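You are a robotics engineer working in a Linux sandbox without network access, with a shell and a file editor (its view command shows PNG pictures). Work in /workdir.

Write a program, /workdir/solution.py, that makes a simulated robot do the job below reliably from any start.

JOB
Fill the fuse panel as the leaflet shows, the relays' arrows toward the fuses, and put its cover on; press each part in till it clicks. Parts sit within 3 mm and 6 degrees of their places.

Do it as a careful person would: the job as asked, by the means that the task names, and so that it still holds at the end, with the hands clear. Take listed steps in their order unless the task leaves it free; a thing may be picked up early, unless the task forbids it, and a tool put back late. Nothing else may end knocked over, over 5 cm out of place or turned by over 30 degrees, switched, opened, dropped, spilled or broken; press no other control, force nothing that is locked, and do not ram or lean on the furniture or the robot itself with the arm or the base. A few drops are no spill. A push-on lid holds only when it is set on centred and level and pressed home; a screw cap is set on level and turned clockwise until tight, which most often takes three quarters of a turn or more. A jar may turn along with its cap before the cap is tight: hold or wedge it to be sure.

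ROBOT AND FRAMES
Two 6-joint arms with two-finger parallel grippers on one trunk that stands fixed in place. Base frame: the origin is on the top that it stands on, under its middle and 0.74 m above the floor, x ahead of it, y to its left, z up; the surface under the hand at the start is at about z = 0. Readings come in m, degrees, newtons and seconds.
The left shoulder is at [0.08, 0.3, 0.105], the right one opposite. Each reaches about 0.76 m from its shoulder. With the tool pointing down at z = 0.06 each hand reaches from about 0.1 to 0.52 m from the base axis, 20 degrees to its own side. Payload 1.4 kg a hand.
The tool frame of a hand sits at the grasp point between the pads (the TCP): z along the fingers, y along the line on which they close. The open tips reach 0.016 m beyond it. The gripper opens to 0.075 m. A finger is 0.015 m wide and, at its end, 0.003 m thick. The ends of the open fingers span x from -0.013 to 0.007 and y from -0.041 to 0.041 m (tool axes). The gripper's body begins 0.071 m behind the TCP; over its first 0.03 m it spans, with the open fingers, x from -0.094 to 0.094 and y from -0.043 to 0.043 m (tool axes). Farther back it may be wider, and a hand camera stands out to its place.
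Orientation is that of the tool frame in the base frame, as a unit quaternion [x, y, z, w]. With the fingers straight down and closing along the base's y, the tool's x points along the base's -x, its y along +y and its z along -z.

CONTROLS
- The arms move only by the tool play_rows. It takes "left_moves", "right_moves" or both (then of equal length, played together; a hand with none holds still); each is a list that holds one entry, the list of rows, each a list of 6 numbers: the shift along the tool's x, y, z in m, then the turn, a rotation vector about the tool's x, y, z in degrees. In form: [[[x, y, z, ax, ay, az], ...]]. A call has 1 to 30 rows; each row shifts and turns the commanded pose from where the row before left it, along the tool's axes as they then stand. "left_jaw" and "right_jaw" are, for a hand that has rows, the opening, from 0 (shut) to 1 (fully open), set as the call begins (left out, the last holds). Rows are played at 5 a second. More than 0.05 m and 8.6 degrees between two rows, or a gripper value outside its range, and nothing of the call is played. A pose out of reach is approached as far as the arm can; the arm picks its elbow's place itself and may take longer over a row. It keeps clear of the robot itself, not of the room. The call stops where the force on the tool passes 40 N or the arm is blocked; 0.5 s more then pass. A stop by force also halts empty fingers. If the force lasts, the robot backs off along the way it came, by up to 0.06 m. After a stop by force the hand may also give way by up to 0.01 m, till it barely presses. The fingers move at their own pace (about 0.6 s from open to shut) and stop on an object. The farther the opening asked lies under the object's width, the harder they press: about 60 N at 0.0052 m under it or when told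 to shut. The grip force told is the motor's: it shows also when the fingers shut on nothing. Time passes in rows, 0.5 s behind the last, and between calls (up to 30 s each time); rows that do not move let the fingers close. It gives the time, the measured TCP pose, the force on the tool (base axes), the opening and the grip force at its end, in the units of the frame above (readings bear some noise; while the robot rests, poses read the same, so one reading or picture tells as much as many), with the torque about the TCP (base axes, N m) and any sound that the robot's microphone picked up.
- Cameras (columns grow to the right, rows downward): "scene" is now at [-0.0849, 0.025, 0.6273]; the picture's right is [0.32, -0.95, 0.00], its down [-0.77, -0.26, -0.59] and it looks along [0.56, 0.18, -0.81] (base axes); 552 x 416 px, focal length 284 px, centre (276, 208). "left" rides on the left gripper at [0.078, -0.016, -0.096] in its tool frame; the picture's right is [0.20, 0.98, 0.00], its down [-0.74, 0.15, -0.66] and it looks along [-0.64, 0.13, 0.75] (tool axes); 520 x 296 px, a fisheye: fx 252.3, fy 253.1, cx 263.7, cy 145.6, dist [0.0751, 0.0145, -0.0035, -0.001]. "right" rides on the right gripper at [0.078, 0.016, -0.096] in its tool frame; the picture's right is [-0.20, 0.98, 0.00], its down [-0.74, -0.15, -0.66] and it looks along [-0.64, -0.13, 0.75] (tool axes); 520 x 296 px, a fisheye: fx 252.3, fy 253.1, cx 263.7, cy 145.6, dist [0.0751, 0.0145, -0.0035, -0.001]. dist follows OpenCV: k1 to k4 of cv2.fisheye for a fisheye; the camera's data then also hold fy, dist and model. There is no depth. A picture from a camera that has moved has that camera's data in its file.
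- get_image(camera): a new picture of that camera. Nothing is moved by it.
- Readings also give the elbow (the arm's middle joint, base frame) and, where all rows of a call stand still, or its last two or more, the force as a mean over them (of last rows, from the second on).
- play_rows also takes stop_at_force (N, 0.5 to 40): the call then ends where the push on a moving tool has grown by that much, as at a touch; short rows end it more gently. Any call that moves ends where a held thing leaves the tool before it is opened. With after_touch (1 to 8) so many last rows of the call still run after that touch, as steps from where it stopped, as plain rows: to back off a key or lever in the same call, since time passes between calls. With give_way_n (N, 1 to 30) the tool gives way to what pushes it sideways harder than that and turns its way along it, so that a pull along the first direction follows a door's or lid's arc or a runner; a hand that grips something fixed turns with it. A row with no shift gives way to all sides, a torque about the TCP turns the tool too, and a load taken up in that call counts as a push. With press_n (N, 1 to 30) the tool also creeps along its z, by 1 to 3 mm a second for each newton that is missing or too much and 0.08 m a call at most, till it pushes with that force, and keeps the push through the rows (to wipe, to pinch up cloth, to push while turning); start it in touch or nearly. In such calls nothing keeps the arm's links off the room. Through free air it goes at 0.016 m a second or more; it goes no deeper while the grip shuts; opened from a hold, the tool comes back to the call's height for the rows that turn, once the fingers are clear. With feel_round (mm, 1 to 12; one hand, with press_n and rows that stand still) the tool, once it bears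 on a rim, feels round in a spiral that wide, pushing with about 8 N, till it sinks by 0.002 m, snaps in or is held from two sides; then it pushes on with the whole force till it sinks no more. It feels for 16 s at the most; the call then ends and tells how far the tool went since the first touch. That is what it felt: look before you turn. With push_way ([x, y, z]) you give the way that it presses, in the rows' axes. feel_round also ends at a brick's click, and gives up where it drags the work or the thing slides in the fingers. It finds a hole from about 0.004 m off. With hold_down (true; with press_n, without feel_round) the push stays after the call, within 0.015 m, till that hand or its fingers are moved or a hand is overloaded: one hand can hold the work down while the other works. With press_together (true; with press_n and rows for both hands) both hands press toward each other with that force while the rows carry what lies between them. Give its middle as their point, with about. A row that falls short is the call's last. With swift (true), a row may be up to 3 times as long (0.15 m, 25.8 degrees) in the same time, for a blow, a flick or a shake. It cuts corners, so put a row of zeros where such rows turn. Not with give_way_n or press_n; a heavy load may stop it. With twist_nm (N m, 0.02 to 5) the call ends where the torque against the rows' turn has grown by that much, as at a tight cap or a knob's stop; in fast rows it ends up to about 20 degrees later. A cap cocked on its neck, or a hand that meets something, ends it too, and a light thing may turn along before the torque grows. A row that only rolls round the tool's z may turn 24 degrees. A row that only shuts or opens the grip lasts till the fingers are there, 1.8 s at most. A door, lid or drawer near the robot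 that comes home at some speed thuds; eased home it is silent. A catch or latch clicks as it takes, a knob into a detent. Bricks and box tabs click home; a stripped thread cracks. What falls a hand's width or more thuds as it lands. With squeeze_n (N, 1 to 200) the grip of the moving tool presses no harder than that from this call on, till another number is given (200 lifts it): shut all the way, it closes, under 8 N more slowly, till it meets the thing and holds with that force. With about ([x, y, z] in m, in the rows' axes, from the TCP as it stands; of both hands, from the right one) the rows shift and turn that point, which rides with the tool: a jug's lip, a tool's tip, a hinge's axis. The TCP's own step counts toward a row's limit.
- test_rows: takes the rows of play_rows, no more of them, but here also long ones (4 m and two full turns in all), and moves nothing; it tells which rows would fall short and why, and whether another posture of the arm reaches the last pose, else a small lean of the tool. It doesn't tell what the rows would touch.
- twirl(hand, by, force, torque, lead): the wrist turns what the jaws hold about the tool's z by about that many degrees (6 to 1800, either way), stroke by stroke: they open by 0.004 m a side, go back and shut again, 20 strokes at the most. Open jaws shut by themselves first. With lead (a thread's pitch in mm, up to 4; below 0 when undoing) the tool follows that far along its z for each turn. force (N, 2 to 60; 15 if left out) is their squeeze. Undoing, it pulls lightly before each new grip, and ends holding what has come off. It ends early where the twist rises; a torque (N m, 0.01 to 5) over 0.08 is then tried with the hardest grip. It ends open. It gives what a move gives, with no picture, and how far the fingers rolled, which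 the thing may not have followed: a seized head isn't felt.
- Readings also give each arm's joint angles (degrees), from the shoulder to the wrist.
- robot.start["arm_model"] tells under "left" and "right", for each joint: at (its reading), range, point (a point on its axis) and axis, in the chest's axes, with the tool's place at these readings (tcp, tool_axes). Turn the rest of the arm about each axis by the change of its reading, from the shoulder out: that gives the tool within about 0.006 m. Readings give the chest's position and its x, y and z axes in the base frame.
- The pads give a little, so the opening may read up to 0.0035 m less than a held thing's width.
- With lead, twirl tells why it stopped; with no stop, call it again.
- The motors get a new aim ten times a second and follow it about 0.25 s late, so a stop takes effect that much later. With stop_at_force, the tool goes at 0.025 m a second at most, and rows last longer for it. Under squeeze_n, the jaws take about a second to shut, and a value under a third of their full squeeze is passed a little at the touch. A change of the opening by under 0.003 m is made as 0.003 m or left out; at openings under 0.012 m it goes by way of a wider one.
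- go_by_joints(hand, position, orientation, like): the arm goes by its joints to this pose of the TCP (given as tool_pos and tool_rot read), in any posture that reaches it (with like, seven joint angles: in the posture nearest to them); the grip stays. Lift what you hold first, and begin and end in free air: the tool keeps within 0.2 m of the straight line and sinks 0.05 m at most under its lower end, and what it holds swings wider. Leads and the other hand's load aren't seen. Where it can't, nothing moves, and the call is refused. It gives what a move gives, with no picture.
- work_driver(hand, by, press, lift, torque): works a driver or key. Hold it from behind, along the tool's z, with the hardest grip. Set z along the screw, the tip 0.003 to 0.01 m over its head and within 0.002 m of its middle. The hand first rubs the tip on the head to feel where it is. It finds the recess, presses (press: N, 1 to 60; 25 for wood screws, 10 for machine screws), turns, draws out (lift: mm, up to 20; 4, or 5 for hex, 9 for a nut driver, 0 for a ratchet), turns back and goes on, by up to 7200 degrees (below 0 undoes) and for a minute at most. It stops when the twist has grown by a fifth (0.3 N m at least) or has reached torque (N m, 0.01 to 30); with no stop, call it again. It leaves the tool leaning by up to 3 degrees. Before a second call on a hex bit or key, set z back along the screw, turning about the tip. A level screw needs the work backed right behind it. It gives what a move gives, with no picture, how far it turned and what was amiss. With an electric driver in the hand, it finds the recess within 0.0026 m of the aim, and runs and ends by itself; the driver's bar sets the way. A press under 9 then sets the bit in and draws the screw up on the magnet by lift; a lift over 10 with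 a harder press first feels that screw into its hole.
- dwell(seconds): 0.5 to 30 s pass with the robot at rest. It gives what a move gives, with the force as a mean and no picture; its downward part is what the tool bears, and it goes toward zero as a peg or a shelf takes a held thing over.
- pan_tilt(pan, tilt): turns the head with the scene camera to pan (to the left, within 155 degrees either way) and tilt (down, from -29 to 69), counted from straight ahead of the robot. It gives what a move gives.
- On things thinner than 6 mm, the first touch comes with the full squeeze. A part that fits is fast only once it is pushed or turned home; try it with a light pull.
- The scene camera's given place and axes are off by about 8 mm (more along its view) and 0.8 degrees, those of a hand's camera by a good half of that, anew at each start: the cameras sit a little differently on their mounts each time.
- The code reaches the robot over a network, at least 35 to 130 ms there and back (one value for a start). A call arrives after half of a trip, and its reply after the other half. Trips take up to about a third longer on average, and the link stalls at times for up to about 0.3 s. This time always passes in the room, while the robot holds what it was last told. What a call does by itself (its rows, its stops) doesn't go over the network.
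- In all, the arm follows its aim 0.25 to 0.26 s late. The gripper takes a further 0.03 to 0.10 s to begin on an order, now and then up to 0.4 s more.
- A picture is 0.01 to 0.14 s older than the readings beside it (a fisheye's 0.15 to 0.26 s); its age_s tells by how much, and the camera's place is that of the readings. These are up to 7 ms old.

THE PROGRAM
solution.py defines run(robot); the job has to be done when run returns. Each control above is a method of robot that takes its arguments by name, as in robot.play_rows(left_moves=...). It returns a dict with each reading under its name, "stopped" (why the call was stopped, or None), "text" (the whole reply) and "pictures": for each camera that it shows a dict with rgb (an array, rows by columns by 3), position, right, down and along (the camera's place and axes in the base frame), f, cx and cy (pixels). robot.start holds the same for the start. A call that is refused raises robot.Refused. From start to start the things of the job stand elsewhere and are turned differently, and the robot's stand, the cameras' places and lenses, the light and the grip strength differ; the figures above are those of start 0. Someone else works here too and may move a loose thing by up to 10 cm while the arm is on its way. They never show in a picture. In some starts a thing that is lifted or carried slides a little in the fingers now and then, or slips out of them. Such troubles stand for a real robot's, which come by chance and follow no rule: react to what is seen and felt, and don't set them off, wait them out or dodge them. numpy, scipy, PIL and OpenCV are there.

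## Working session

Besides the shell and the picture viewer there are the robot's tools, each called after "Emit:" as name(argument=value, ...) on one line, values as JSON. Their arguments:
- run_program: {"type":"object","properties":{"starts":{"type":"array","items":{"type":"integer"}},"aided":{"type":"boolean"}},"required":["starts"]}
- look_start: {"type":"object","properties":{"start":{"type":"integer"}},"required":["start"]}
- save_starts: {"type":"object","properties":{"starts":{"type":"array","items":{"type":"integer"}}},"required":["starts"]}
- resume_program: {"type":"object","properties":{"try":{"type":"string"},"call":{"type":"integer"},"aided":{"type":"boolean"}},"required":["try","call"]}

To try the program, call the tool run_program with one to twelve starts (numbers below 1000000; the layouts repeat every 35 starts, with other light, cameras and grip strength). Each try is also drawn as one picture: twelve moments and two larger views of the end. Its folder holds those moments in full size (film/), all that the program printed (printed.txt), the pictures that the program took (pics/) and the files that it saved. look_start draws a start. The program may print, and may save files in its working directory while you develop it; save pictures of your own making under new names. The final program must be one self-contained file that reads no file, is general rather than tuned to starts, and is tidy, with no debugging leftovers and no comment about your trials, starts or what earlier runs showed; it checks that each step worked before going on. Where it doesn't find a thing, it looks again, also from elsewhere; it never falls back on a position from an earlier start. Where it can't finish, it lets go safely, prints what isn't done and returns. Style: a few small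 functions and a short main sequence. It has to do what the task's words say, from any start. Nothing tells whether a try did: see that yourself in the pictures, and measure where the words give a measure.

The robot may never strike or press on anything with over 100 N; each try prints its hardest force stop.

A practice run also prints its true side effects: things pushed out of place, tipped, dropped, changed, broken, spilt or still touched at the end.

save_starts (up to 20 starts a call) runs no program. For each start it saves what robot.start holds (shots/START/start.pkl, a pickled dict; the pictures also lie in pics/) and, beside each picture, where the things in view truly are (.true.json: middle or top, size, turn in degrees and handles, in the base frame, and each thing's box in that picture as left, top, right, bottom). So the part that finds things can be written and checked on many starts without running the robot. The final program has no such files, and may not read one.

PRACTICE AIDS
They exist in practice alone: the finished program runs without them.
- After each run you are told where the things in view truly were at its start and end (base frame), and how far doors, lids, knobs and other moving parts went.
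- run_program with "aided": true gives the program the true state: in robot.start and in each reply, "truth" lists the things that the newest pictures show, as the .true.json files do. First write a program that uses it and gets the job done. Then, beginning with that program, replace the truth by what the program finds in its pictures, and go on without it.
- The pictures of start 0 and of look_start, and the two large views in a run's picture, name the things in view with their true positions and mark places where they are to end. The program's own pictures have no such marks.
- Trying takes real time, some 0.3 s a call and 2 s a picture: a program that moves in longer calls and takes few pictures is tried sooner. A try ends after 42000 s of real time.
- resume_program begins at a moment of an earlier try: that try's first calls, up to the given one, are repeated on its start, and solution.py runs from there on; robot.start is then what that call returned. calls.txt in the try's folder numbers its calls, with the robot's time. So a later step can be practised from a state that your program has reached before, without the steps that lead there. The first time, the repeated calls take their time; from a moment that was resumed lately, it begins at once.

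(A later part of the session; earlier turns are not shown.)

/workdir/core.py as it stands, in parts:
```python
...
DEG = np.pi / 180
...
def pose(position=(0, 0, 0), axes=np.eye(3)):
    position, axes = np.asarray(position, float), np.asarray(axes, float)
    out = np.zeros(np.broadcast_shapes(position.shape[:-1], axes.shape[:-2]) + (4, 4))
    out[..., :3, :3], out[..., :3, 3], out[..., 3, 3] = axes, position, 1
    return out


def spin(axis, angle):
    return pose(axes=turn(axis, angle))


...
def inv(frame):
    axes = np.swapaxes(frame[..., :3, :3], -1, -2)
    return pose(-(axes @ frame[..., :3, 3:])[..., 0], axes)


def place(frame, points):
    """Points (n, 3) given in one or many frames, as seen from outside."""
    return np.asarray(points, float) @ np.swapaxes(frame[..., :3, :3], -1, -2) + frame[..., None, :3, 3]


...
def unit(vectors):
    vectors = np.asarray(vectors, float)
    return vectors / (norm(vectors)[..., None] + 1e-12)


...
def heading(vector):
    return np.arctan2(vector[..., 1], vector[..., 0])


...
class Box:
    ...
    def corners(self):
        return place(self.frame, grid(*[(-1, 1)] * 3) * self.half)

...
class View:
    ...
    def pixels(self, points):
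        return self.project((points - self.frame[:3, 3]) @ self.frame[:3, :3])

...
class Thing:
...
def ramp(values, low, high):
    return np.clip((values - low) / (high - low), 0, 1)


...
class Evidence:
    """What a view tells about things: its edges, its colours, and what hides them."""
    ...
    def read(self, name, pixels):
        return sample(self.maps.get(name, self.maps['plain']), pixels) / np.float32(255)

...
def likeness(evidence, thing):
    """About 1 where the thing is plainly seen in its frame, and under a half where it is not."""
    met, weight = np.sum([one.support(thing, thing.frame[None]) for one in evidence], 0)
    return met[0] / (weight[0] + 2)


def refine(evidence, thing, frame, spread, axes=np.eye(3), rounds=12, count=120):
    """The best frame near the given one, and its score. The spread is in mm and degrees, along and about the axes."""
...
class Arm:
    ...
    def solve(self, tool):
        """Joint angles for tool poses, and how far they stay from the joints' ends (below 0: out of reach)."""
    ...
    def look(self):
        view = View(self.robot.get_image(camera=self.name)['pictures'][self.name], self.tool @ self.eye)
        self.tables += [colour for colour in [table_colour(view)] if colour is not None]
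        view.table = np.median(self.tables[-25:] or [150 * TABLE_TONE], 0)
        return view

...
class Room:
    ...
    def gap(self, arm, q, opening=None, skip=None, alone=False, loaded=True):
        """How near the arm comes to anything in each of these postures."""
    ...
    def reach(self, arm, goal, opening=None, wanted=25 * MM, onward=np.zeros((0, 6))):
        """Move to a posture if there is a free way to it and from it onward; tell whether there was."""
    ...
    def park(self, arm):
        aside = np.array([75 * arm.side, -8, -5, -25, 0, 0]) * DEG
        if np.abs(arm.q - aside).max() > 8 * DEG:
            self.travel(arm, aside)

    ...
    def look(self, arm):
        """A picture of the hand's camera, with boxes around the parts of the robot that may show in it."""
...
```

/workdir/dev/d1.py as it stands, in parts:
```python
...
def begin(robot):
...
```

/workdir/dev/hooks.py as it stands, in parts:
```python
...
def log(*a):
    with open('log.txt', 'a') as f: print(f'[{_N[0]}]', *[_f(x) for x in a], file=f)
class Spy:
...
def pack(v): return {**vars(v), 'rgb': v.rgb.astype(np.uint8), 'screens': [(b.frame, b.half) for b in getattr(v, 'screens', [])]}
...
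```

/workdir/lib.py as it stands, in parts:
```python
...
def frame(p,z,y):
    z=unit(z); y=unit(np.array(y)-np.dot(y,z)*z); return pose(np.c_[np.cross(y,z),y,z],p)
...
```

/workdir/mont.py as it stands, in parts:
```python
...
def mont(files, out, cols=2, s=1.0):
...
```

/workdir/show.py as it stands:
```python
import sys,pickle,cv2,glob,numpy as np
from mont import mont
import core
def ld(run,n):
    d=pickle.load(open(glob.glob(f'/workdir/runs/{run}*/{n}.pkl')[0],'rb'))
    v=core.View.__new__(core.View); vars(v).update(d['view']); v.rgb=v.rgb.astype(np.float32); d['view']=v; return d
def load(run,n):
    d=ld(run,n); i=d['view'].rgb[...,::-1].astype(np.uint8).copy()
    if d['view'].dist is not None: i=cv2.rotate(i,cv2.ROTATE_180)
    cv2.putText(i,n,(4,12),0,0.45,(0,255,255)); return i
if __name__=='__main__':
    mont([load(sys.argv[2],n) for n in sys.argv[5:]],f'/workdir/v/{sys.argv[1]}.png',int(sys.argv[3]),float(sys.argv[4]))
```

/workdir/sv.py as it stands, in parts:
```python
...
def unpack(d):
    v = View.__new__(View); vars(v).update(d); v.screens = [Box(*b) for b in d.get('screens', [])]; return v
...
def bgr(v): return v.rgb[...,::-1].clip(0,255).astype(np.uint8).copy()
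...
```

```bash
cd /workdir; cat src/90_main.py dev/d1.py dev/cfg.json build.py lg.sh mont.py ov.py sv.py; ls dev states runs | head -150
```

```text
# ---------------------------------------------------------------- the job

def find_panel(room):
    """Find the panel roughly with the head's camera."""
    for arm in room.arms:
        room.park(arm)
    for pan, tilt in ((0, 48), (15, 45), (-15, 45), (0, 58), (0, 38)):
        room.robot.pan_tilt(pan=pan, tilt=tilt)
        room.robot.dwell(seconds=0.5)
        view = View(room.robot.get_image(camera='scene')['pictures']['scene'])
        score, frame, _ = match_labels(view, pose([0.33, 0, PANEL_TOP]), (160, 320))
        log('panel', score, frame[:3, 3] * 1000)  #DEV
        if score > 5:
            return frame
    raise Trouble('the panel is not to be seen')


def survey(room):
    """Learn the arms' flaws at the panel, then map the table with the hands' cameras."""
    room.panel = find_panel(room)
    room.lost = room.panel[:3, 3]
    # Until they are seen, the leaflet and the cover get a wide berth.
    room.furniture = [Box.spanning((200, 400), (-100, 350), (-42, 260)).at(room.panel),
                      Box.spanning((120, 450), (-450, -100), (-42, 40)).at(room.panel)]
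    for arm in room.arms:
        learn_arm(room, arm)
    spots = place(room.panel, grid(np.arange(-0.32, 0.32, 0.025), np.arange(-0.55, 0.56, 0.025), [-0.03]))
    spots = spots[gap_to(POLE + [PANEL_BOXES[0].at(room.panel), room.furniture[0]], spots[:, None]) > 0]
    views = [view for arm in room.arms[::-1] for view in sweep(room, arm, spots[spots[:, 1] * arm.side > -0.01])]
    room.furniture = []
    evidence = [Evidence(view, room.fixed()) for view in views]
    room.furniture = find_furniture(room, evidence)
    room.loose = [cover for cover in [find_cover(room, evidence)] if cover]
    room.table = find_table(room, evidence)
    evidence.clear()
    find_parts(room, [Evidence(view, room.fixed()) for view in views])
    log('found', *[thing.kind for thing in room.loose])  #DEV


def persist(room, step, row, tries=20):
    """Repeat a step, clearing up after each mishap, until all places of a row are filled."""
    mishap, left = False, tries
    while not all(socket in room.seated for socket in row):
        if not left:
            raise Trouble('a part would not go into its place')
        count = len(room.seated)
        try:
            if mishap:
                recover(room)
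            mishap = False
            step(room, row)
        except Trouble as trouble:
            log('TROUBLE', trouble, room.robot.t)  #DEV
            room.setbacks.append(room.lost)
            mishap = True
        left = tries if len(room.seated) > count else left - 1
        if len(room.seated) > count: progress(room)  #DEV
import json as _json
CFG = _json.load(open('/workdir/dev/cfg.json')); DATA = []
class Enough(Exception): pass
def progress(room):
    keep(room, f'k{len(room.seated)}'); log('=== seated', len(room.seated), 'cpu', int(_time.process_time())); CFG['n'] -= 1
    if CFG['n'] <= 0: raise Enough()
_lean = Arm.lean
def _quiet(a, *r):
    a.pushing = 1
    try: return _lean(a, *r)
    finally: a.pushing = 0
Arm.lean = _quiet
def _logsend(a, aims, *r, **k):
    _send(a, aims, *r, **k); DATA.append((a.name, a.read, a.aim, a.reply[a.name + '_wrist_force'], a.reply[a.name + '_torque']))
    if np.abs(a.aim - a.read).max() > 2.5 * DEG and not getattr(a, 'pushing', 0): log('LEAN', a.name, len(aims), (a.aim - a.read) / DEG, a.read / DEG)
Arm.send = _logsend
def begin(robot):
    import glob
    start = robot.start
    if start['time'] == 0:
        room = Room(robot); survey(room); keep(room, 'k'); return room
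    t0 = start['time']; c = [(abs(float(f.split('/')[-1].split('_')[0]) - t0) + 1000 * abs(float(f.split('_')[-2]) - start['left_tool_pos'][0]) + 1000 * abs(float(f.split('_')[-1]) - start['right_tool_pos'][0]), f) for f in glob.glob('/workdir/states/*')]
    assert min(c)[0] < 3, min(c)
    room = restore(robot, min(c)[1])
    if room.lost is None: room.lost = room.panel[:3, 3]
    return room
_insert = insert
def insert(room, arm, socket):
    keep(room, f'i{len(room.seated)}'); log('insert', arm.name, SOCKETS.index(socket), 'axis', closing_axis(inv(arm.load.frame)))
    if CFG.get('stop_at_insert'): raise Enough()
    return _insert(room, arm, socket)
def run(robot):
    robot = Spy(robot); room = begin(robot)
    try:
        for i in CFG.get('rows', (0, 1, 2)): persist(room, fill, ROWS[i], CFG.get('tries', 14))
        if CFG.get('cover'): log('=== cover'); persist(room, cover_up, [LID], CFG.get('tries', 14))
    except Trouble as t: log('GAVE UP', t)
    except Enough: pass
    finally: _pk.dump(DATA, open('data.pk', 'wb'))
    log('END', len(room.seated), robot.t, 'cpu', int(_time.process_time()))
{"n":17,"tries":8}
import glob,sys
src=''.join(open(f).read() for f in sorted(glob.glob('/workdir/src/*.py')))
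clean=''.join(l for l in src.splitlines(True) if not l.rstrip().endswith('#DEV'))
open('/workdir/core.py','w').write(clean)
if sys.argv[1:]==['final']: src=clean
if len(sys.argv)>1:
    if sys.argv[1]!='final': src+='\n\n'+open('/workdir/dev/hooks.py').read()+'\n\n'+open(f'/workdir/dev/{sys.argv[1]}.py').read()
    open('/workdir/solution.py','w').write(src)
#!/bin/bash
# short log of a run
d=$(ls -d runs/$1* | tail -1); shift
grep -v -e ' load ' -e 'labels' -e ' kept ' "$@" $d/log.txt | cut -c1-170
import sys, cv2, numpy as np
def mont(files, out, cols=2, s=1.0):
    ims=[cv2.imread(f) if isinstance(f,str) else f for f in files]
    ims=[cv2.resize(i,None,fx=s,fy=s,interpolation=cv2.INTER_CUBIC) for i in ims]
    h=max(i.shape[0] for i in ims); w=max(i.shape[1] for i in ims)
    rows=(len(ims)+cols-1)//cols
    M=np.zeros((rows*h,cols*w,3),np.uint8)
    for k,i in enumerate(ims):
        M[k//cols*h:k//cols*h+i.shape[0],k%cols*w:k%cols*w+i.shape[1]]=i
    cv2.imwrite(out,M)
if __name__=='__main__':
    mont(sys.argv[4:],sys.argv[1],int(sys.argv[2]),float(sys.argv[3]))
from show import *
from core import *
def draw(v,boxes,centre,half=45,s=4,gamma=0.7,cols=None,lines=()):
    c=v.pixels(np.asarray(centre,float)); x0,y0=c-half
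    M=np.array([[s,0,-x0*s],[0,s,-y0*s]],float)
    im=cv2.warpAffine(((np.clip(v.rgb,0,255)/255)**gamma*255).astype(np.uint8)[...,::-1].copy(),M,(2*half*s,2*half*s),flags=cv2.INTER_CUBIC)
    for n,b in enumerate(boxes):
        P=(v.pixels(b.corners())-[x0,y0])*s
        for i in range(8):
            for k in (1,2,4):
                if not i&k: cv2.line(im,tuple((P[i]*16).astype(int)),tuple((P[i|k]*16).astype(int)),(cols[n] if cols else (0,255,255)),1,cv2.LINE_AA,4)
    return cv2.rotate(im,cv2.ROTATE_180) if v.dist is not None else im
from core import *
import pickle,glob,time
from mont import mont
np.set_printoptions(precision=1,suppress=True,linewidth=170)
def unpack(d):
    v = View.__new__(View); vars(v).update(d); v.screens = [Box(*b) for b in d.get('screens', [])]; return v
def survey(s):
    d=pickle.load(open(sorted(glob.glob(f'runs/*_start{s}/survey.pk'))[-1],'rb')); d['views']=[unpack(v) for v in d['views']]; d['scenes']=[unpack(v) for v in d['scenes']]; return d
def bgr(v): return v.rgb[...,::-1].clip(0,255).astype(np.uint8).copy()
import sys; sys.path.insert(0,'dev')
def offline(s,run=None):
    f=sorted(glob.glob(f'runs/{run or "*"}_start{s}/cal.state'))[-1]; d=pickle.load(open(f,'rb'))
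    st=pickle.load(open(f'shots/{s}/start.pkl','rb')); room=Room(type('R',(),dict(start=st,get_image=lambda camera:st))); room.panel=d['panel']
    for a,x in zip(room.arms,d['arms']): a.flaws=x['flaws']; a.read=a.aim=x['read']
    return room
COL = {'twenty': 'yellow', 'thirty': 'green', 'forty': 'orange', 'fifty': 'red', 'sixty': 'blue', 'grey': 'grey', 'white': 'white'}
dev:
cfg.json
common.py
d1.py
e1.py
e10.py
e11.py
e2.py
e2b.py
e3.py
e4.py
e5.py
e6.py
e7.py
e8.py
e9.py
hooks.py

runs:
002_start1
004_start3
005_start3
006_start3
007_start3
007_start32
008_start3
009_start3
010_start3
011_start3
012_start3
013_start3
014_start3
015_start3
016_start3
017_start3
018_start3
019_start3
020_start3
021_start12
021_start6
022_start12
022_start14
022_start16
022_start17
022_start19
022_start20
022_start25
022_start27
022_start31
022_start6
022_start7
023_start0
023_start12
023_start17
023_start19
023_start20
023_start23
023_start27
023_start3
023_start31
023_start32
023_start7
023_start9
024_start23
025_start3
026_start3
027_start3
028_start3
029_start3
030_start3
031_start3
032_start3
033_start3
034_start3

states:
1045.2_0.143_0.378
1325.4_0.141_0.378
1513.8_0.141_0.326
1636.5_0.141_0.320
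1747.7_0.142_0.320
2233.5_0.330_0.149
2283.2_0.142_0.233
2285.6_0.142_0.232
2290.1_0.141_0.231
2308.6_0.141_0.315
2317.3_0.141_0.320
2388.3_0.140_0.180
2397.7_0.142_0.181
2433.0_0.141_0.322
250.3_0.139_0.143
2501.0_0.139_0.193
2543.1_0.138_0.269
2601.3_0.142_0.212
2626.2_0.217_0.150
2631.0_0.141_0.269
264.8_0.144_0.144
2735.3_0.141_0.294
2773.4_0.140_0.268
2844.4_0.109_0.149
2845.2_0.141_0.283
2879.5_0.139_0.265
2940.8_0.142_0.240
297.5_0.144_0.145
2977.0_0.140_0.264
3048.2_0.142_0.158
305.8_0.139_0.154
306.0_0.145_0.136
307.5_0.145_0.143
3079.9_0.213_0.147
308.1_0.149_0.140
3081.8_0.141_0.273
3147.9_0.328_0.146
319.8_0.148_0.147
3215.9_0.141_0.185
322.5_0.148_0.139
3245.3_0.141_0.270
326.3_0.143_0.147
328.8_0.137_0.148
3311.7_0.142_0.290
3343.4_0.140_0.274
3403.7_0.140_0.249
3601.8_0.196_0.149
3635.8_0.276_0.149
3688.6_0.141_0.242
3760.6_0.139_0.261
3830.6_0.141_0.162
3864.6_0.140_0.272
4099.2_0.140_0.236
4137.8_0.139_0.273
427.8_0.384_0.149
528.4_0.379_0.148
555.2_0.379_0.151
695.5_0.380_0.148
```

```bash
cd /workdir; cat dev/hooks.py; ls runs/034_start3 runs/034_start3/film; ls shots | tr '\n' ' '; python3 -c "
import json
d=json.load(open('shots/3/pics/'+sorted(__import__('os').listdir('shots/3/pics'))[-1]))
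print(json.dumps(d)[:3000])"; ls shots/3/pics
```

```text
# ======== development hooks
import pickle as _pk, time as _time, os as _os
np.set_printoptions(precision=2, suppress=True, linewidth=170)
_LOG = []
_N = [0]
def _f(x): return ' '.join(map(str, map(_f, x))) if isinstance(x, tuple) else '[' + ' '.join('%.1f' % v for v in x) + ']' if isinstance(x, np.ndarray) and x.dtype.kind == 'f' and x.ndim == 1 else round(float(x), 2) if isinstance(x, (float, np.floating)) else x
def log(*a):
    with open('log.txt', 'a') as f: print(f'[{_N[0]}]', *[_f(x) for x in a], file=f)
class Spy:
    def __init__(s, r): s._r = r; s.start = r.start; s.Refused = r.Refused; s.truth = r.start.get('truth'); s.t = r.start['time']; s.last = None
    def __getattr__(s, n):
        f = getattr(s._r, n)
        def g(**k):
            d = f(**k); _N[0] += 1
            if d.get('truth'): s.truth = d['truth']
            s.t = d.get('time', s.t); s.last = {k: d[k] for k in ('time', 'left_tool_pos', 'right_tool_pos')} if 'left_tool_pos' in d else s.last
            odd = [l for l in d.get('text', '').split('\n') if l.strip() and not l.startswith(('stopped', 'time:', 'left_', 'right_', 'chest', 'head pan')) and 'joints allow' not in l]
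            if n == 'test_rows' and odd and 'every row' not in d['text']: log('refused') if _LOG[-1:] != ['r'] else 0; _LOG.append('r'); return d
            if n == 'play_rows': _LOG.append('p')
            if n != 'get_image' and 'every row' not in d.get('text', '') and (odd or d.get('stopped')): log('TEXT', n, (d.get('stopped') or '').replace('; the commanded pose is now the measured one', '').replace('it sank and bears again, or is held from two sides', 'sank').replace('stopped in ', ''), *[__import__('re').sub(r'rows? (\d+, )+', '', o)[:150].replace('tool went since the first touch', 'went') for o in odd])
            return d
        return g
def snap(name, arm, view=None):
    v = view or arm.look()
    _pk.dump(dict(view={**vars(v), 'rgb': v.rgb.astype(np.uint8)}, tool=arm.tool, eye=arm.eye, opening=arm.opening, q=arm.q, truth=arm.robot.truth, hand=arm.name), open(f'{name}.pkl', 'wb'))
    return v
def scene(name, robot):
    v = View(robot.get_image(camera='scene')['pictures']['scene'])
    _pk.dump(dict(view={**vars(v), 'rgb': v.rgb.astype(np.uint8)}, truth=robot.truth), open(f'{name}.pkl', 'wb'))
    return v
_send = Arm.send
def _logsend(a, aims, *r, **k):
    _send(a, aims, *r, **k)
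    if np.abs(a.aim - a.read).max() > 3 * DEG: log('LEAN', a.name, len(aims), (a.aim - a.read) / DEG, a.read / DEG)
Arm.send = _logsend
def pack(v): return {**vars(v), 'rgb': v.rgb.astype(np.uint8), 'screens': [(b.frame, b.half) for b in getattr(v, 'screens', [])]}
def unpack(d):
    v = View.__new__(View); vars(v).update(d); v.screens = [Box(*b) for b in d.get('screens', [])]; return v
def shot(name, ev, thing):
    v = ev.view; c = v.pixels(thing.middle); half, s = (60, 3) if thing.kind != 'cover' else (180, 1); x0, y0 = c - half
    im = cv2.warpAffine(((v.rgb / 255) ** 0.75 * 255).astype(np.uint8)[..., ::-1].copy(), np.array([[s, 0, -x0 * s], [0, s, -y0 * s]], float), (2 * half * s,) * 2, flags=cv2.INTER_CUBIC)
    for b in thing.boxes:
        for p in (v.pixels(place(b.frame, [p for p in grid(*[np.linspace(-1, 1, 7)] * 3) if (abs(p) == 1).sum() > 1] * b.half)) - [x0, y0]) * s: cv2.circle(im, tuple((p * 16).astype(int)), 10, (255, 0, 255), -1, cv2.LINE_AA, 4)
    cv2.putText(im, f'{_N[0]} {name}', (2, 14), 0, 0.5, (255, 255, 0)); cv2.imwrite(f's{_N[0]:04d}_{name}.jpg', im)
    _pk.dump(dict(view=pack(v), kind=thing.kind, frame=thing.frame), open(f's{_N[0]:04d}_{name}.pkl', 'wb'))
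def restore(robot, path):
    d = _pk.load(open(path, 'rb')); room = Room(robot); room.panel = d['panel']; room.furniture = [Box(*b) for b in d['furniture']]
    room.table, room.loose, room.seated = d.get('table'), [Thing(*t) for t in d.get('loose', [])], {(SOCKETS + [globals().get('LID')])[k]: Thing(*t) for k, t in d.get('seated', {}).items()}
    room.setbacks, room.lost, room.random = d.get('setbacks', []), d.get('lost'), d.get('random', room.random)
    for a, s in zip(room.arms, d['arms']):
        a.flaws, a.sightings, a.aim, a.anchored, a.tables, a.home, a.home_spot = s['flaws'], s['sightings'], s['aim'], s.get('anchored', True), s['tables'], s['home'], s['home_spot']
        a.load = s.get('load') and Thing(*s['load']); a.note(robot.start)
    return room
def keep(room, name):
    th = lambda t: t and (t.kind, t.frame); S = SOCKETS + [globals().get('LID')]
    _pk.dump(dict(t=room.robot.t, panel=room.panel, table=room.table, furniture=[(b.frame, b.half) for b in room.furniture], loose=[th(t) for t in room.loose], seated={S.index(k): th(t) for k, t in room.seated.items()}, setbacks=room.setbacks, lost=room.lost, random=room.random,
        arms=[dict(flaws=a.flaws, sightings=a.sightings, aim=a.aim, read=a.read, anchored=a.anchored, tables=a.tables, home=a.home, home_spot=a.home_spot, load=th(a.load)) for a in room.arms]), open(f'{name}.state', 'wb')); log('kept', name, 't', room.robot.t)
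    _os.makedirs('/workdir/states', exist_ok=True); __import__('shutil').copy(f'{name}.state', '/workdir/states/' + key(room.robot.last))
def key(d): return '%.1f_%.3f_%.3f' % (d['time'], d['left_tool_pos'][0], d['right_tool_pos'][0])
runs/034_start3:
calls.txt
data.pk
film
film.png
i10.state
i11.state
i12.state
i13.state
i14.state
i15.state
i16.state
i9.state
k10.state
k11.state
k12.state
k13.state
k14.state
k15.state
k16.state
k17.state
log.txt
pics
printed.txt
s0011_pre.jpg
s0011_pre.pkl
s0025_part.jpg
s0025_part.pkl
s0031_part.jpg
s0031_part.pkl
s0043_part.jpg
s0043_part.pkl
s0073_pre.jpg
s0073_pre.pkl
s0094_part.jpg
s0094_part.pkl
s0100_part.jpg
s0100_part.pkl
s0112_part.jpg
s0112_part.pkl
s0144_pre.jpg
s0144_pre.pkl
s0161_part.jpg
s0161_part.pkl
s0167_part.jpg
s0167_part.pkl
s0179_part.jpg
s0179_part.pkl
s0214_pre.jpg
s0214_pre.pkl
s0230_part.jpg
s0230_part.pkl
s0236_part.jpg
s0236_part.pkl
s0248_part.jpg
s0248_part.pkl
s0276_pre.jpg
s0276_pre.pkl
s0300_pre.jpg
s0300_pre.pkl
s0315_part.jpg
s0315_part.pkl
s0321_part.jpg
s0321_part.pkl
s0333_part.jpg
s0333_part.pkl
s0369_pre.jpg
s0369_pre.pkl
s0385_part.jpg
s0385_part.pkl
s0390_part.jpg
s0390_part.pkl
s0402_part.jpg
s0402_part.pkl
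s0431_pre.jpg
s0431_pre.pkl
s0447_part.jpg
s0447_part.pkl
s0453_part.jpg
s0453_part.pkl
s0465_part.jpg
s0465_part.pkl
s0497_pre.jpg
s0497_pre.pkl
s0514_part.jpg
s0514_part.pkl
s0520_part.jpg
s0520_part.pkl
s0533_part.jpg
s0533_part.pkl
solution.py

runs/034_start3/film:
00_2232s.png
01_2350s.png
02_2350s.png
03_2474s.png
04_2606s.png
05_2606s.png
06_2745s.png
07_2745s.png
08_2891s.png
09_3046s.png
10_3046s.png
11_3082s.png
0 1 10 11 12 13 14 15 16 17 18 19 2 20 21 22 23 24 25 26 27 28 29 3 30 31 32 33 34 35 36 37 38 39 4 5 6 7 8 9 {"time_s": 0.0, "things": [{"name": "fifty amp fuse", "centre": [0.477, 0.153, 0.005], "size": [0.009, 0.029, 0.034], "yaw": 30.0, "tilt": 90, "foot_top_z": [0.0, 0.009], "box": [232, 172, 243, 181]}, {"name": "thirty amp fuse", "centre": [0.545, 0.377, 0.005], "size": [0.009, 0.029, 0.034], "yaw": -72.0, "tilt": 90, "foot_top_z": [0.0, 0.009], "box": [174, 159, 184, 167]}, {"name": "twenty amp fuse", "centre": [0.427, 0.284, 0.005], "size": [0.009, 0.029, 0.034], "yaw": -90.0, "tilt": 90, "foot_top_z": [0.0, 0.009], "box": [192, 183, 204, 191]}, {"name": "sixty amp fuse", "centre": [0.47, 0.373, 0.005], "size": [0.009, 0.029, 0.034], "yaw": 84.0, "tilt": 90, "foot_top_z": [0.0, 0.009], "box": [170, 174, 181, 182]}, {"name": "forty amp fuse", "centre": [0.234, 0.184, 0.005], "size": [0.009, 0.029, 0.034], "yaw": -134.0, "tilt": 90, "foot_top_z": [0.0, 0.009], "box": [211, 230, 225, 243]}, {"name": "thirty amp fuse", "centre": [0.367, 0.133, 0.005], "size": [0.009, 0.029, 0.034], "yaw": -170.0, "tilt": 90, "foot_top_z": [0.0, 0.009], "box": [235, 196, 245, 206]}, {"name": "sixty amp fuse", "centre": [0.184, -0.088, 0.005], "size": [0.009, 0.029, 0.034], "yaw": -21.0, "tilt": 90, "foot_top_z": [0.0, 0.009], "box": [305, 247, 317, 261]}, {"name":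 "fifty amp fuse", "centre": [0.391, 0.455, 0.005], "size": [0.009, 0.029, 0.034], "yaw": 164.0, "tilt": 90, "foot_top_z": [0.0, 0.009], "box": [139, 190, 152, 200]}, {"name": "twenty amp fuse", "centre": [0.455, 0.21, 0.005], "size": [0.009, 0.029, 0.034], "yaw": 88.0, "tilt": 90, "foot_top_z": [0.0, 0.009], "box": [215, 177, 226, 185]}, {"name": "forty amp fuse", "centre": [0.202, 0.021, 0.005], "size": [0.009, 0.029, 0.034], "yaw": -86.0, "tilt": 90, "foot_top_z": [0.0, 0.009], "box": [268, 242, 280, 253]}, {"name": "thirty amp fuse", "centre": [0.115, 0.018, 0.005], "size": [0.009, 0.029, 0.034], "yaw": -164.0, "tilt": 90, "foot_top_z": [0.0, 0.009], "box": [268, 269, 280, 285]}, {"name": "grey relay", "centre": [0.159, -0.207, 0.014], "size": [0.028, 0.028, 0.038], "yaw": -145.0, "tilt": 90, "foot_top_z": [0.0, 0.028], "box": [347, 251, 364, 268]}, {"name": "white relay", "centre": [0.117, -0.045, 0.014], "size": [0.028, 0.028, 0.038], "yaw": 45.0, "tilt": 90, "foot_top_z": [0.0, 0.028], "box": [290, 268, 307, 285]}, {"name": "grey relay", "centre": [0.395, -0.384, 0.014], "size": [0.028, 0.028, 0.038], "yaw": -80.0, "tilt": 90, "foot_top_z": [0.0, 0.028], "box": [388, 187, 403, 199]}, {"name": "grey relay", "centre": [0.439, -0.142, 0.014], "size": [0.028, 0.028, 0.038], "yaw": 155.0, "tilt": 90, "foot_top_z": [0.0, 0.028], "box": [317, 175, 328, 188]}, {"name": "white relay", "centre": [0.299, -0.462, 0.014], "size": [0.028, 0.028, 0.038], "yaw": -13.0, "tilt": 90, "foot_top_z": [0.0, 0.028]}]}
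000_left.json
000_left.png
000_left.true.json
000_right.json
000_right.png
000_right.true.json
000_scene.json
000_scene.png
000_scene.true.json
```

View /workdir/start0/pics/000_scene.png

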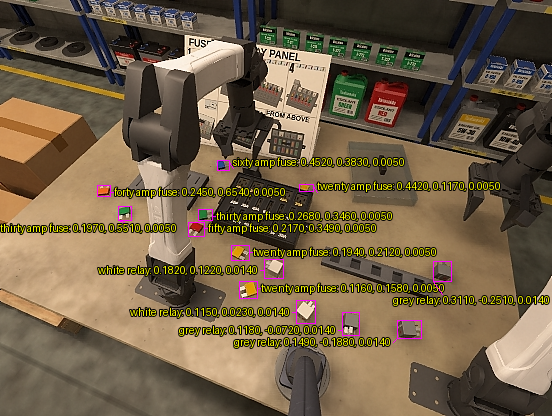

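View /workdir/runs/034_start3/film.png

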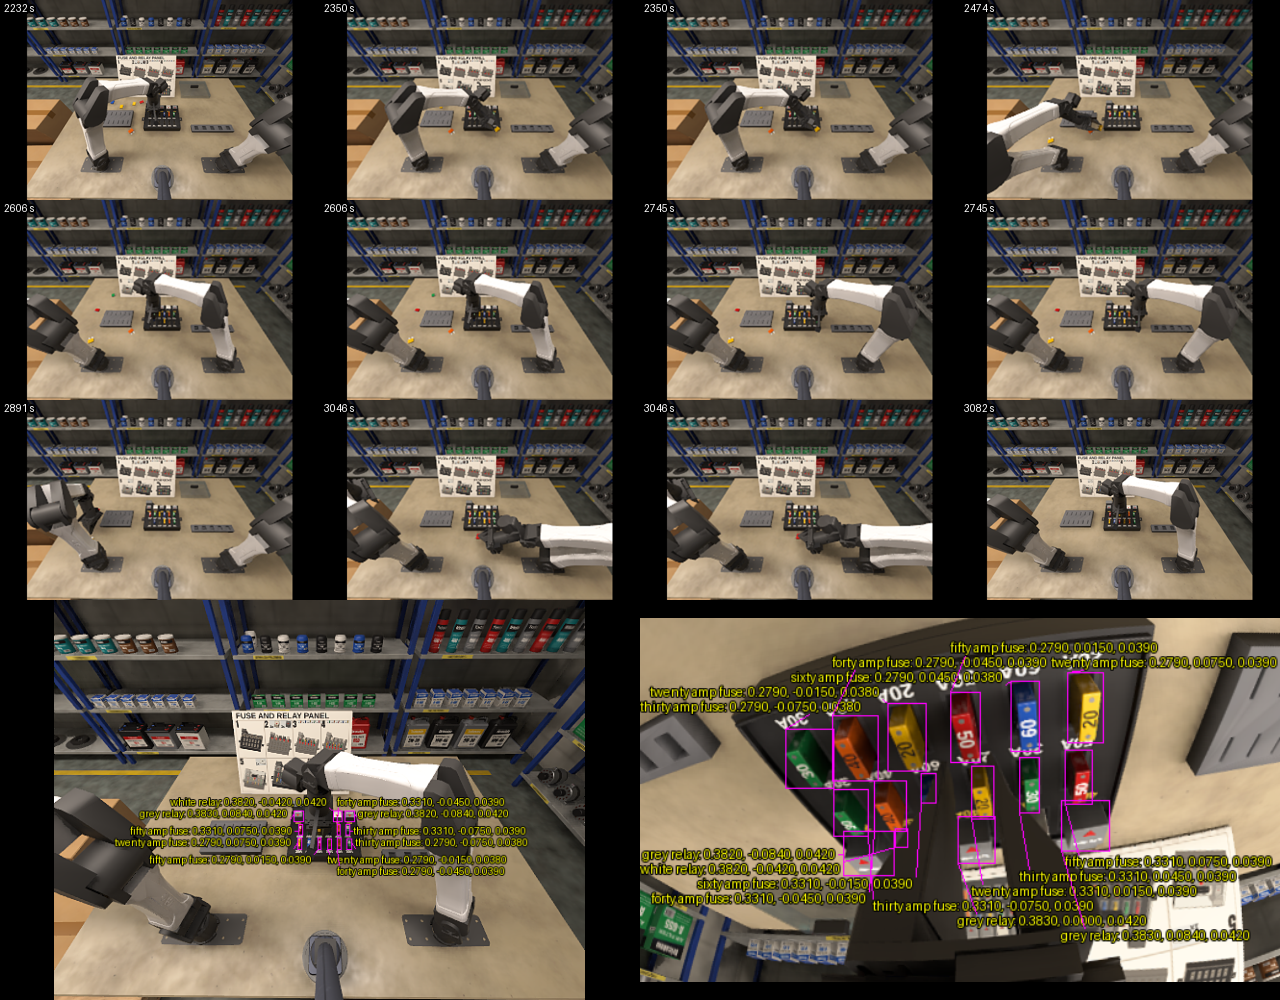

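```bash
cd /workdir; tail -20 runs/034_start3/log.txt | cut -c1-200; cat runs/034_start3/printed.txt | tail; python3 - <<'E'
from sv import *
import pickle
for s in (0,3,7,9,12,17,19,20,27,31,32):
    d=pickle.load(open(glob.glob(f'runs/023_start{s}/k.state')[0],'rb')) if glob.glob(f'runs/023_start{s}/k.state') else None
    if d is None: print(s, [f.split('/')[-1] for f in glob.glob(f'runs/023_start{s}/*')]); continue
    c=[t for t in d['loose'] if t[0]=='cover']
    print(s,d['panel'][:3,3]*1000,round(heading(d['panel'][:3,0])/DEG,1),c and (c[0][1][:3,3]*1000, round(heading(c[0][1][:3,1])/DEG)))
E
```

```text
[485] === seated 16 cpu 62
[492] inspected red [398.3 454.2 4.5] [-1.0 0.0 0.0] 1.3 2987.8
[497] pre red left 1 tilt 15 open 45.2 q 0.96
[503] down [0.9 -0.5 0.2]
[514] offered [-1.7 -0.7 2.4 0.1 -0.6 0.0] 1.16 lean 10 [172.2 23.5 91.5]
[528] kept i16 t 3048.2
[528] insert right 13 axis 0
[533] load [0.4 1.5 -1.8 -0.2 -0.2 0.2] 1.07
[536] labels [ 6 11 12 13 14 15 16] rms 0.09 [-0.5 0.5 0.4 -0.4 0.1 -0.3]
[536] gauge [9.3 -1.8 -16.8] shift -2.48
[539] labels [ 6 11 12 13 14 15 16] rms 0.08 [-1.2 0.2 -0.4 -0.3 0.1 -0.1]
[543] labels [11 12 13 14 15 16] rms 0.07 [0.3 0.7 -0.1 -0.3 0.0 -0.3]
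[543] rub 0.0 [-0.1 -0.4 -5.9]
[545] TEXT play_rows  heard: snap
[545] pressed True 18 F 16.1 3076.3
[548] labels [11 12 13 14 15 16] rms 0.08 [-0.7 0.7 -0.6 -0.4 0.0 -0.2]
[548] home [-0.1 -0.1 0.1]
[550] kept k17 t 3081.8
[550] === seated 17 cpu 66
[550] END 17 3081.8 cpu 66
0 ['log.txt', 'film', 'calls.txt', 'solution.py', 'cal.state', 'survey.pk', 'printed.txt', 'pics', 'film.png']
3 ['log.txt', 'film', 'calls.txt', 'solution.py', 'cal.state', 'survey.pk', 'printed.txt', 'pics', 'film.png']
7 ['log.txt', 'film', 'calls.txt', 'solution.py', 'cal.state', 'survey.pk', 'printed.txt', 'pics', 'film.png']
9 ['log.txt', 'film', 'calls.txt', 'solution.py', 'cal.state', 'survey.pk', 'printed.txt', 'pics', 'film.png']
12 ['log.txt', 'film', 'calls.txt', 'solution.py', 'cal.state', 'survey.pk', 'printed.txt', 'pics', 'film.png']
17 ['log.txt', 'film', 'calls.txt', 'solution.py', 'cal.state', 'survey.pk', 'printed.txt', 'pics', 'film.png']
19 ['log.txt', 'film', 'calls.txt', 'solution.py', 'cal.state', 'survey.pk', 'printed.txt', 'pics', 'film.png']
20 ['log.txt', 'film', 'calls.txt', 'solution.py', 'cal.state', 'survey.pk', 'printed.txt', 'pics', 'film.png']
27 ['log.txt', 'film', 'calls.txt', 'solution.py', 'cal.state', 'survey.pk', 'printed.txt', 'pics', 'film.png']
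31 ['log.txt', 'film', 'calls.txt', 'solution.py', 'cal.state', 'survey.pk', 'printed.txt', 'pics', 'film.png']
32 ['log.txt', 'film', 'calls.txt', 'solution.py', 'cal.state', 'survey.pk', 'printed.txt', 'pics', 'film.png']
```

```bash
cd /workdir; python3 - <<'E'
import pickle
from core import *
np.set_printoptions(precision=1,suppress=True,linewidth=170)
import glob
for f in sorted(glob.glob('states/*'),key=lambda f:float(f.split('/')[1].split('_')[0]))[:14]:
    d=pickle.load(open(f,'rb'))
    c=[t for t in d['loose'] if t[0]=='cover']
    print(f,len(d['seated']),d['panel'][:3,3]*1000,round(heading(d['panel'][:3,0])/DEG,1),c and (c[0][1][:3,3]*1000, round(heading(c[0][1][:3,1])/DEG)))
E
cat > dev/e12.py <<'E'
exec(open('/workdir/dev/d1.py').read().split('def run(robot)')[0])
def run(robot):
    robot = Spy(robot); room = begin(robot)
    cover = [t for t in room.loose if t.kind == 'cover'][0]; arm = room.arms[1]
    room.park(room.arms[0]); n = 0
    def shots(target, dists, count):
        nonlocal n
        toward = unit(room.random.normal(0, 0.9, (6000, 3)) * [1, 1, 0] - Z)
        across = unit(np.cross(toward, room.random.normal(0, 1, (6000, 3))))
        rays = pose(target - toward * room.random.uniform(*dists, (6000, 1)), np.stack([across, np.cross(toward, across), toward], -1))
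        q, sp = arm.solve(rays @ spin(X, -18 * DEG) @ inv(arm.eye)); ok = sp > 4 * DEG; q, toward = q[ok][:500], toward[ok][:500]
        ok = room.gap(arm, q, 0) > 0.025; q, toward = q[ok], toward[ok]; worth = toward[:, 2] * 0.5
        for _ in range(count):
            i = worth.argmax(); worth -= 2 * ramp(toward @ toward[i], 0.6, 1)
            if room.reach(arm, q[i], 0, 0.02):
                v = room.look(arm); _pk.dump(dict(view=pack(v), cover=cover.frame, panel=room.panel), open(f'c{n}.pkl', 'wb')); n += 1
    shots(cover.middle, (0.17, 0.22), 4)
    shots(place(room.panel, [[-0.07, -0.09, 0]])[0], (0.14, 0.17), 4)
    log('END')
E
python3 build.py e12
```

```text
Traceback (most recent call last):
  File "<stdin>", line 8, in <module>
KeyError: 'seated'
```

Emit:
resume_program(try="034_start3", call=1708)

```text
start 3: the program ran to its end; ended at 3139 s after 36 calls; force stops 0; side effects: none; picture: runs/035_start3/film.png
truly, at the start (base frame, m): fifty amp fuse middle [0.477, 0.153, 0.005], turned 30.0 degrees; thirty amp fuse middle [0.545, 0.377, 0.005], turned -72.0 degrees; twenty amp fuse middle [0.427, 0.284, 0.005], turned -90.0 degrees; sixty amp fuse middle [0.47, 0.373, 0.005], turned 84.0 degrees; forty amp fuse middle [0.234, 0.184, 0.005], turned -134.0 degrees; thirty amp fuse middle [0.367, 0.133, 0.005], turned -170.0 degrees; sixty amp fuse middle [0.184, -0.088, 0.005], turned -21.0 degrees; fifty amp fuse middle [0.391, 0.455, 0.005], turned 164.0 degrees; twenty amp fuse middle [0.455, 0.21, 0.005], turned 88.0 degrees; forty amp fuse middle [0.202, 0.021, 0.005], turned -86.0 degrees; thirty amp fuse middle [0.115, 0.018, 0.005], turned -164.0 degrees; grey relay middle [0.159, -0.207, 0.014], turned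 -145.0 degrees; white relay middle [0.117, -0.045, 0.014], turned 45.0 degrees; grey relay middle [0.395, -0.384, 0.014], turned -80.0 degrees; grey relay middle [0.439, -0.142, 0.014], turned 155.0 degrees; white relay middle [0.299, -0.462, 0.014], turned -13.0 degrees
truly, at the end (base frame, m): fifty amp fuse middle [0.331, 0.075, 0.039], turned 90.0 degrees; thirty amp fuse middle [0.279, -0.075, 0.038], turned 90.0 degrees; twenty amp fuse middle [0.279, -0.015, 0.038], turned 90.0 degrees; sixty amp fuse middle [0.279, 0.045, 0.038], turned 90.0 degrees; forty amp fuse middle [0.279, -0.045, 0.039], turned 90.0 degrees; thirty amp fuse middle [0.331, 0.045, 0.039], turned -90.0 degrees; twenty amp fuse middle [0.279, 0.075, 0.039], turned 90.0 degrees; sixty amp fuse middle [0.331, -0.015, 0.039], turned 90.0 degrees; fifty amp fuse middle [0.279, 0.015, 0.039], turned -90.0 degrees; twenty amp fuse middle [0.331, 0.015, 0.039], turned -90.0 degrees; forty amp fuse middle [0.331, -0.045, 0.039], turned 90.0 degrees; thirty amp fuse middle [0.331, -0.075, 0.039], turned 90.0 degrees; grey relay middle [0.382, -0.084, 0.042], turned -89.0 degrees; white relay middle [0.382, -0.042, 0.042], turned -90.0 degrees; grey relay middle [0.383, 0.0, 0.042], turned -92.0 degrees; grey relay middle [0.383, 0.084, 0.042], turned -90.0 degrees
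```

```bash
cd /workdir; cat runs/035_start3/log.txt; rm -f v/a.png; python3 - <<'E'
from sv import *
import ov
ims=[]
for f in sorted(glob.glob('runs/035_start3/c?.pkl')):
    d=pickle.load(open(f,'rb')); v=unpack(d['view'])
    ims.append(((bgr(v)/255)**0.7*255).astype(np.uint8))
    print(f,v.frame[:3,3]*1000)
print(d['cover'][:3,3]*1000, heading(d['cover'][:3,1])/DEG)
mont(ims,'v/a.png',2,1.5)
E
```

```text
[36] END
runs/035_start3/c0.pkl [ 398.7 -230.9   76.1]
runs/035_start3/c1.pkl [ 492.6 -431.5   98.7]
runs/035_start3/c2.pkl [525.1 -87.9 122.4]
runs/035_start3/c3.pkl [ 532.3 -277.1  218.6]
runs/035_start3/c4.pkl [ 120.3 -164.2   80.8]
runs/035_start3/c5.pkl [137.2 -16.1  92.8]
runs/035_start3/c6.pkl [ 263.7 -238.8  123.8]
runs/035_start3/c7.pkl [245.4 -53.4 191.8]
[ 603.5 -261.7   56.5] 89.70454511994778
```

View /workdir/v/a.png

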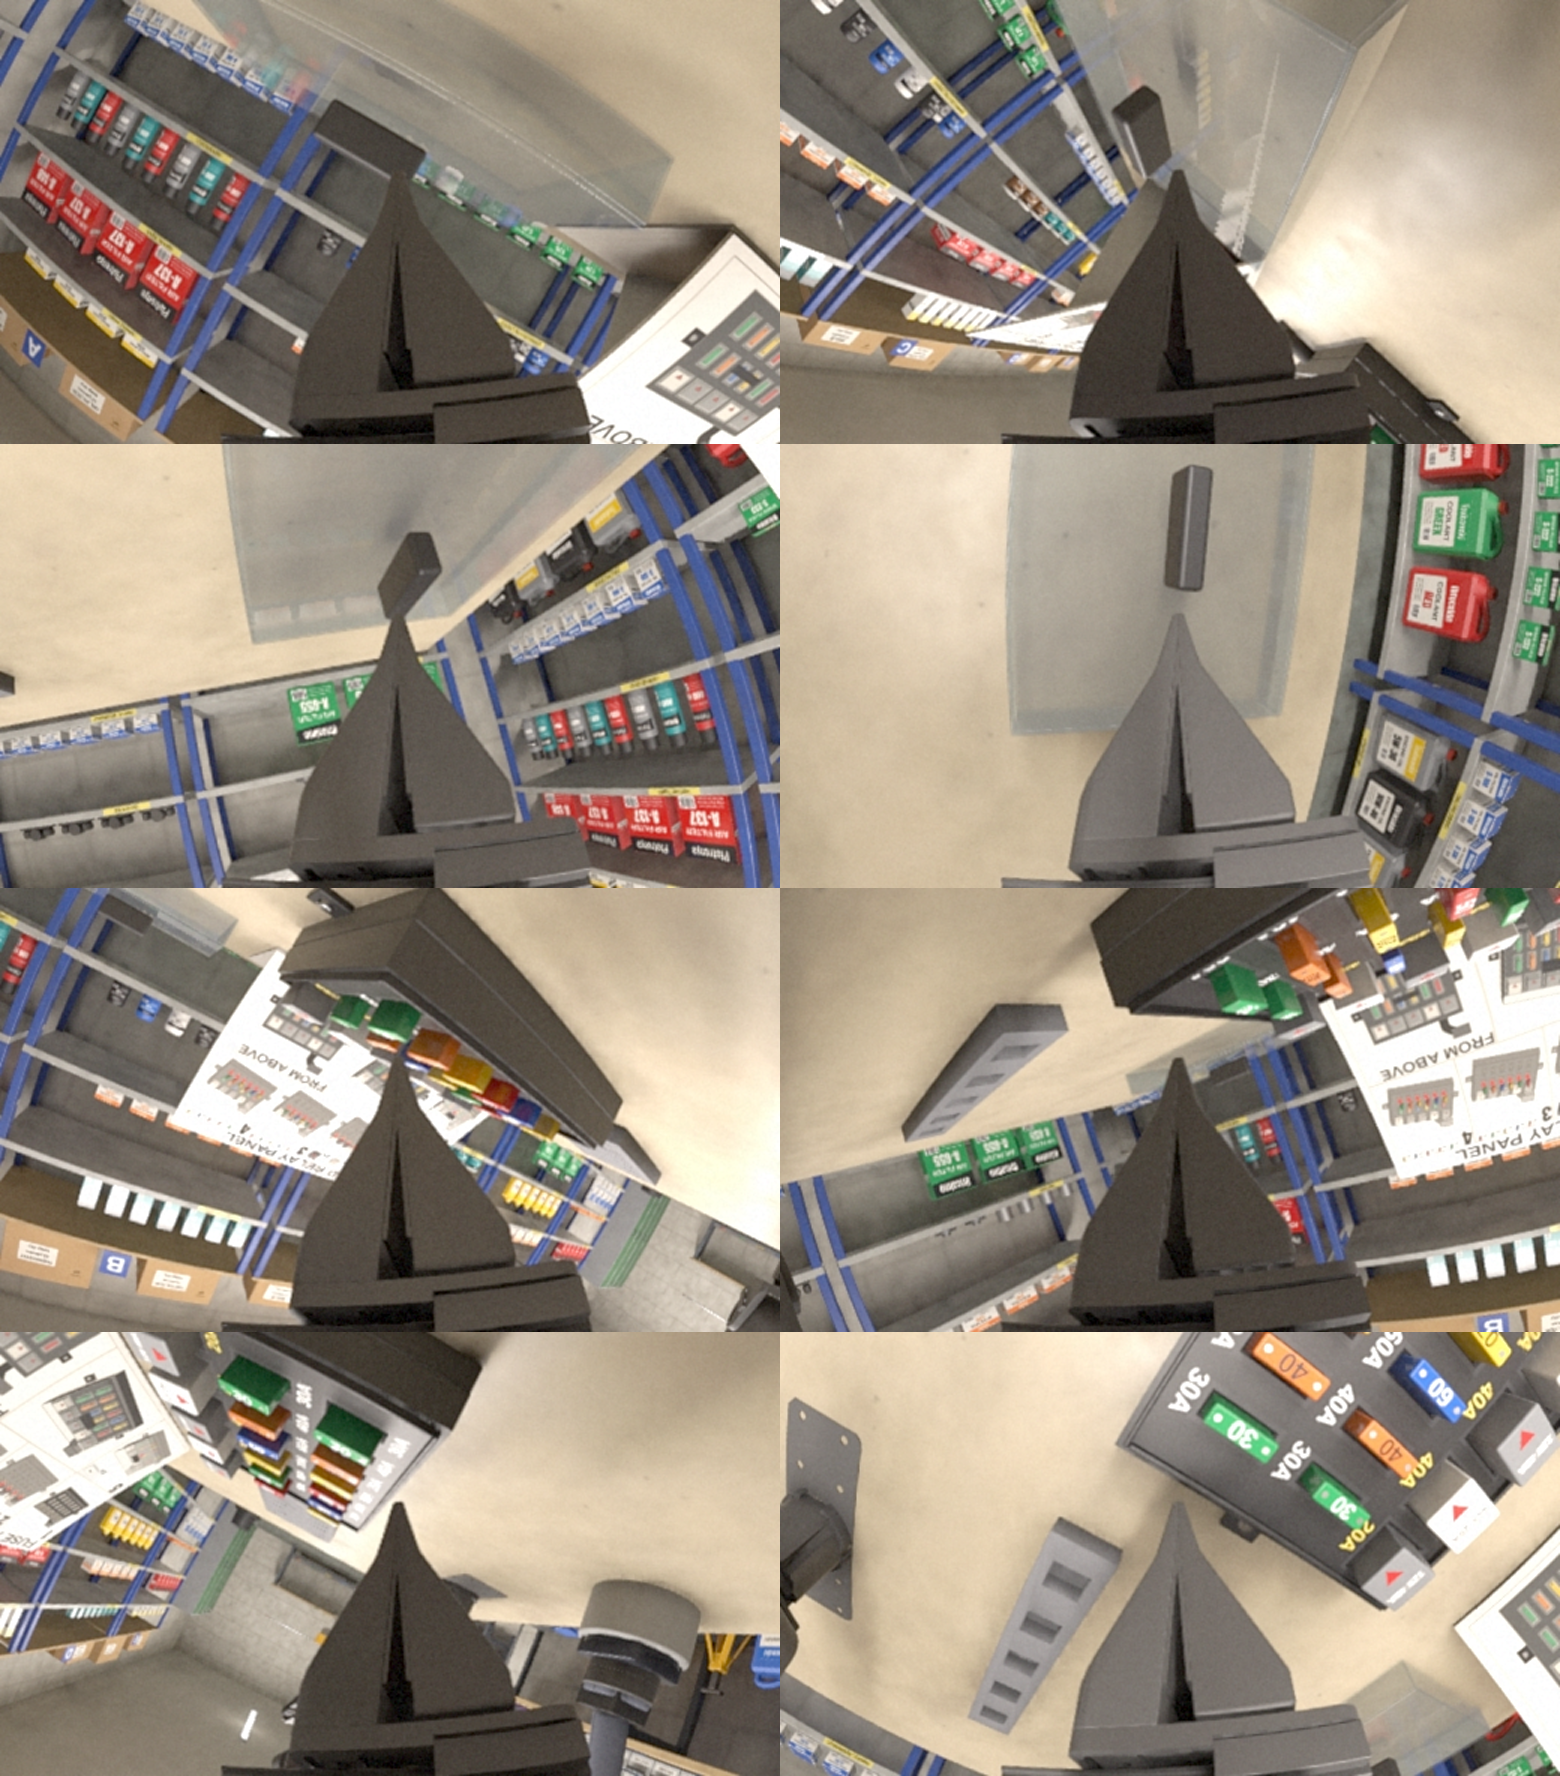

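```bash
cd /workdir; rm -f v/a.png; cat > t28.py <<'E'
from sv import *
def curve(im,v,box,s,col):
    c=box.corners()
    for i in range(8):
        for k in (1,2,4):
            if not i&k:
                P=(v.pixels(c[i]+np.outer(np.linspace(0,1,24),c[i|k]-c[i]))+0.5)*s-0.5
                for p in P: cv2.circle(im,tuple((p*16).astype(int)),14,col,-1,cv2.LINE_AA,4)
def big(v,s,g=0.7): return cv2.resize(((bgr(v)/255)**g*255).astype(np.uint8),None,fx=s,fy=s,interpolation=cv2.INTER_CUBIC)
if __name__=='__main__':
    ds=[pickle.load(open(f,'rb')) for f in sorted(glob.glob('runs/035_start3/c?.pkl'))]
    vs=[unpack(d['view']) for d in ds]
    th=Thing('cover',ds[0]['cover']); ims=[]
    for v in vs[:4]:
        ev=Evidence(v); f,sc=refine([ev],th,th.frame,(4,4,2,0,0,2)); print((f[:3,3]-th.frame[:3,3])*1000,heading(f[:3,1])/DEG,sc,likeness([ev],Thing('cover',f)))
        im=big(v,2.5)
        for b in Thing('cover',f).boxes: curve(im,v,b,2.5,(0,0,255))
        ims.append(im[:560,200:1100])
    mont(ims,'v/a.png',2,1)
E
python3 t28.py
```

```text
[-0.   0.4 -1.7] 90.38675101570763 8.178207621262594 0.6516955306981999
[-3.   1.6 -1.3] 89.13607905999415 9.206999459205937 0.7130846271378054
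[-0.3 -0.9 -3.1] 89.27701651962245 17.557521394084365 1.0443511212819523
[ 0.2  1.1 -3.5] 89.41507029558885 22.282214737664187 1.081251750409276
```

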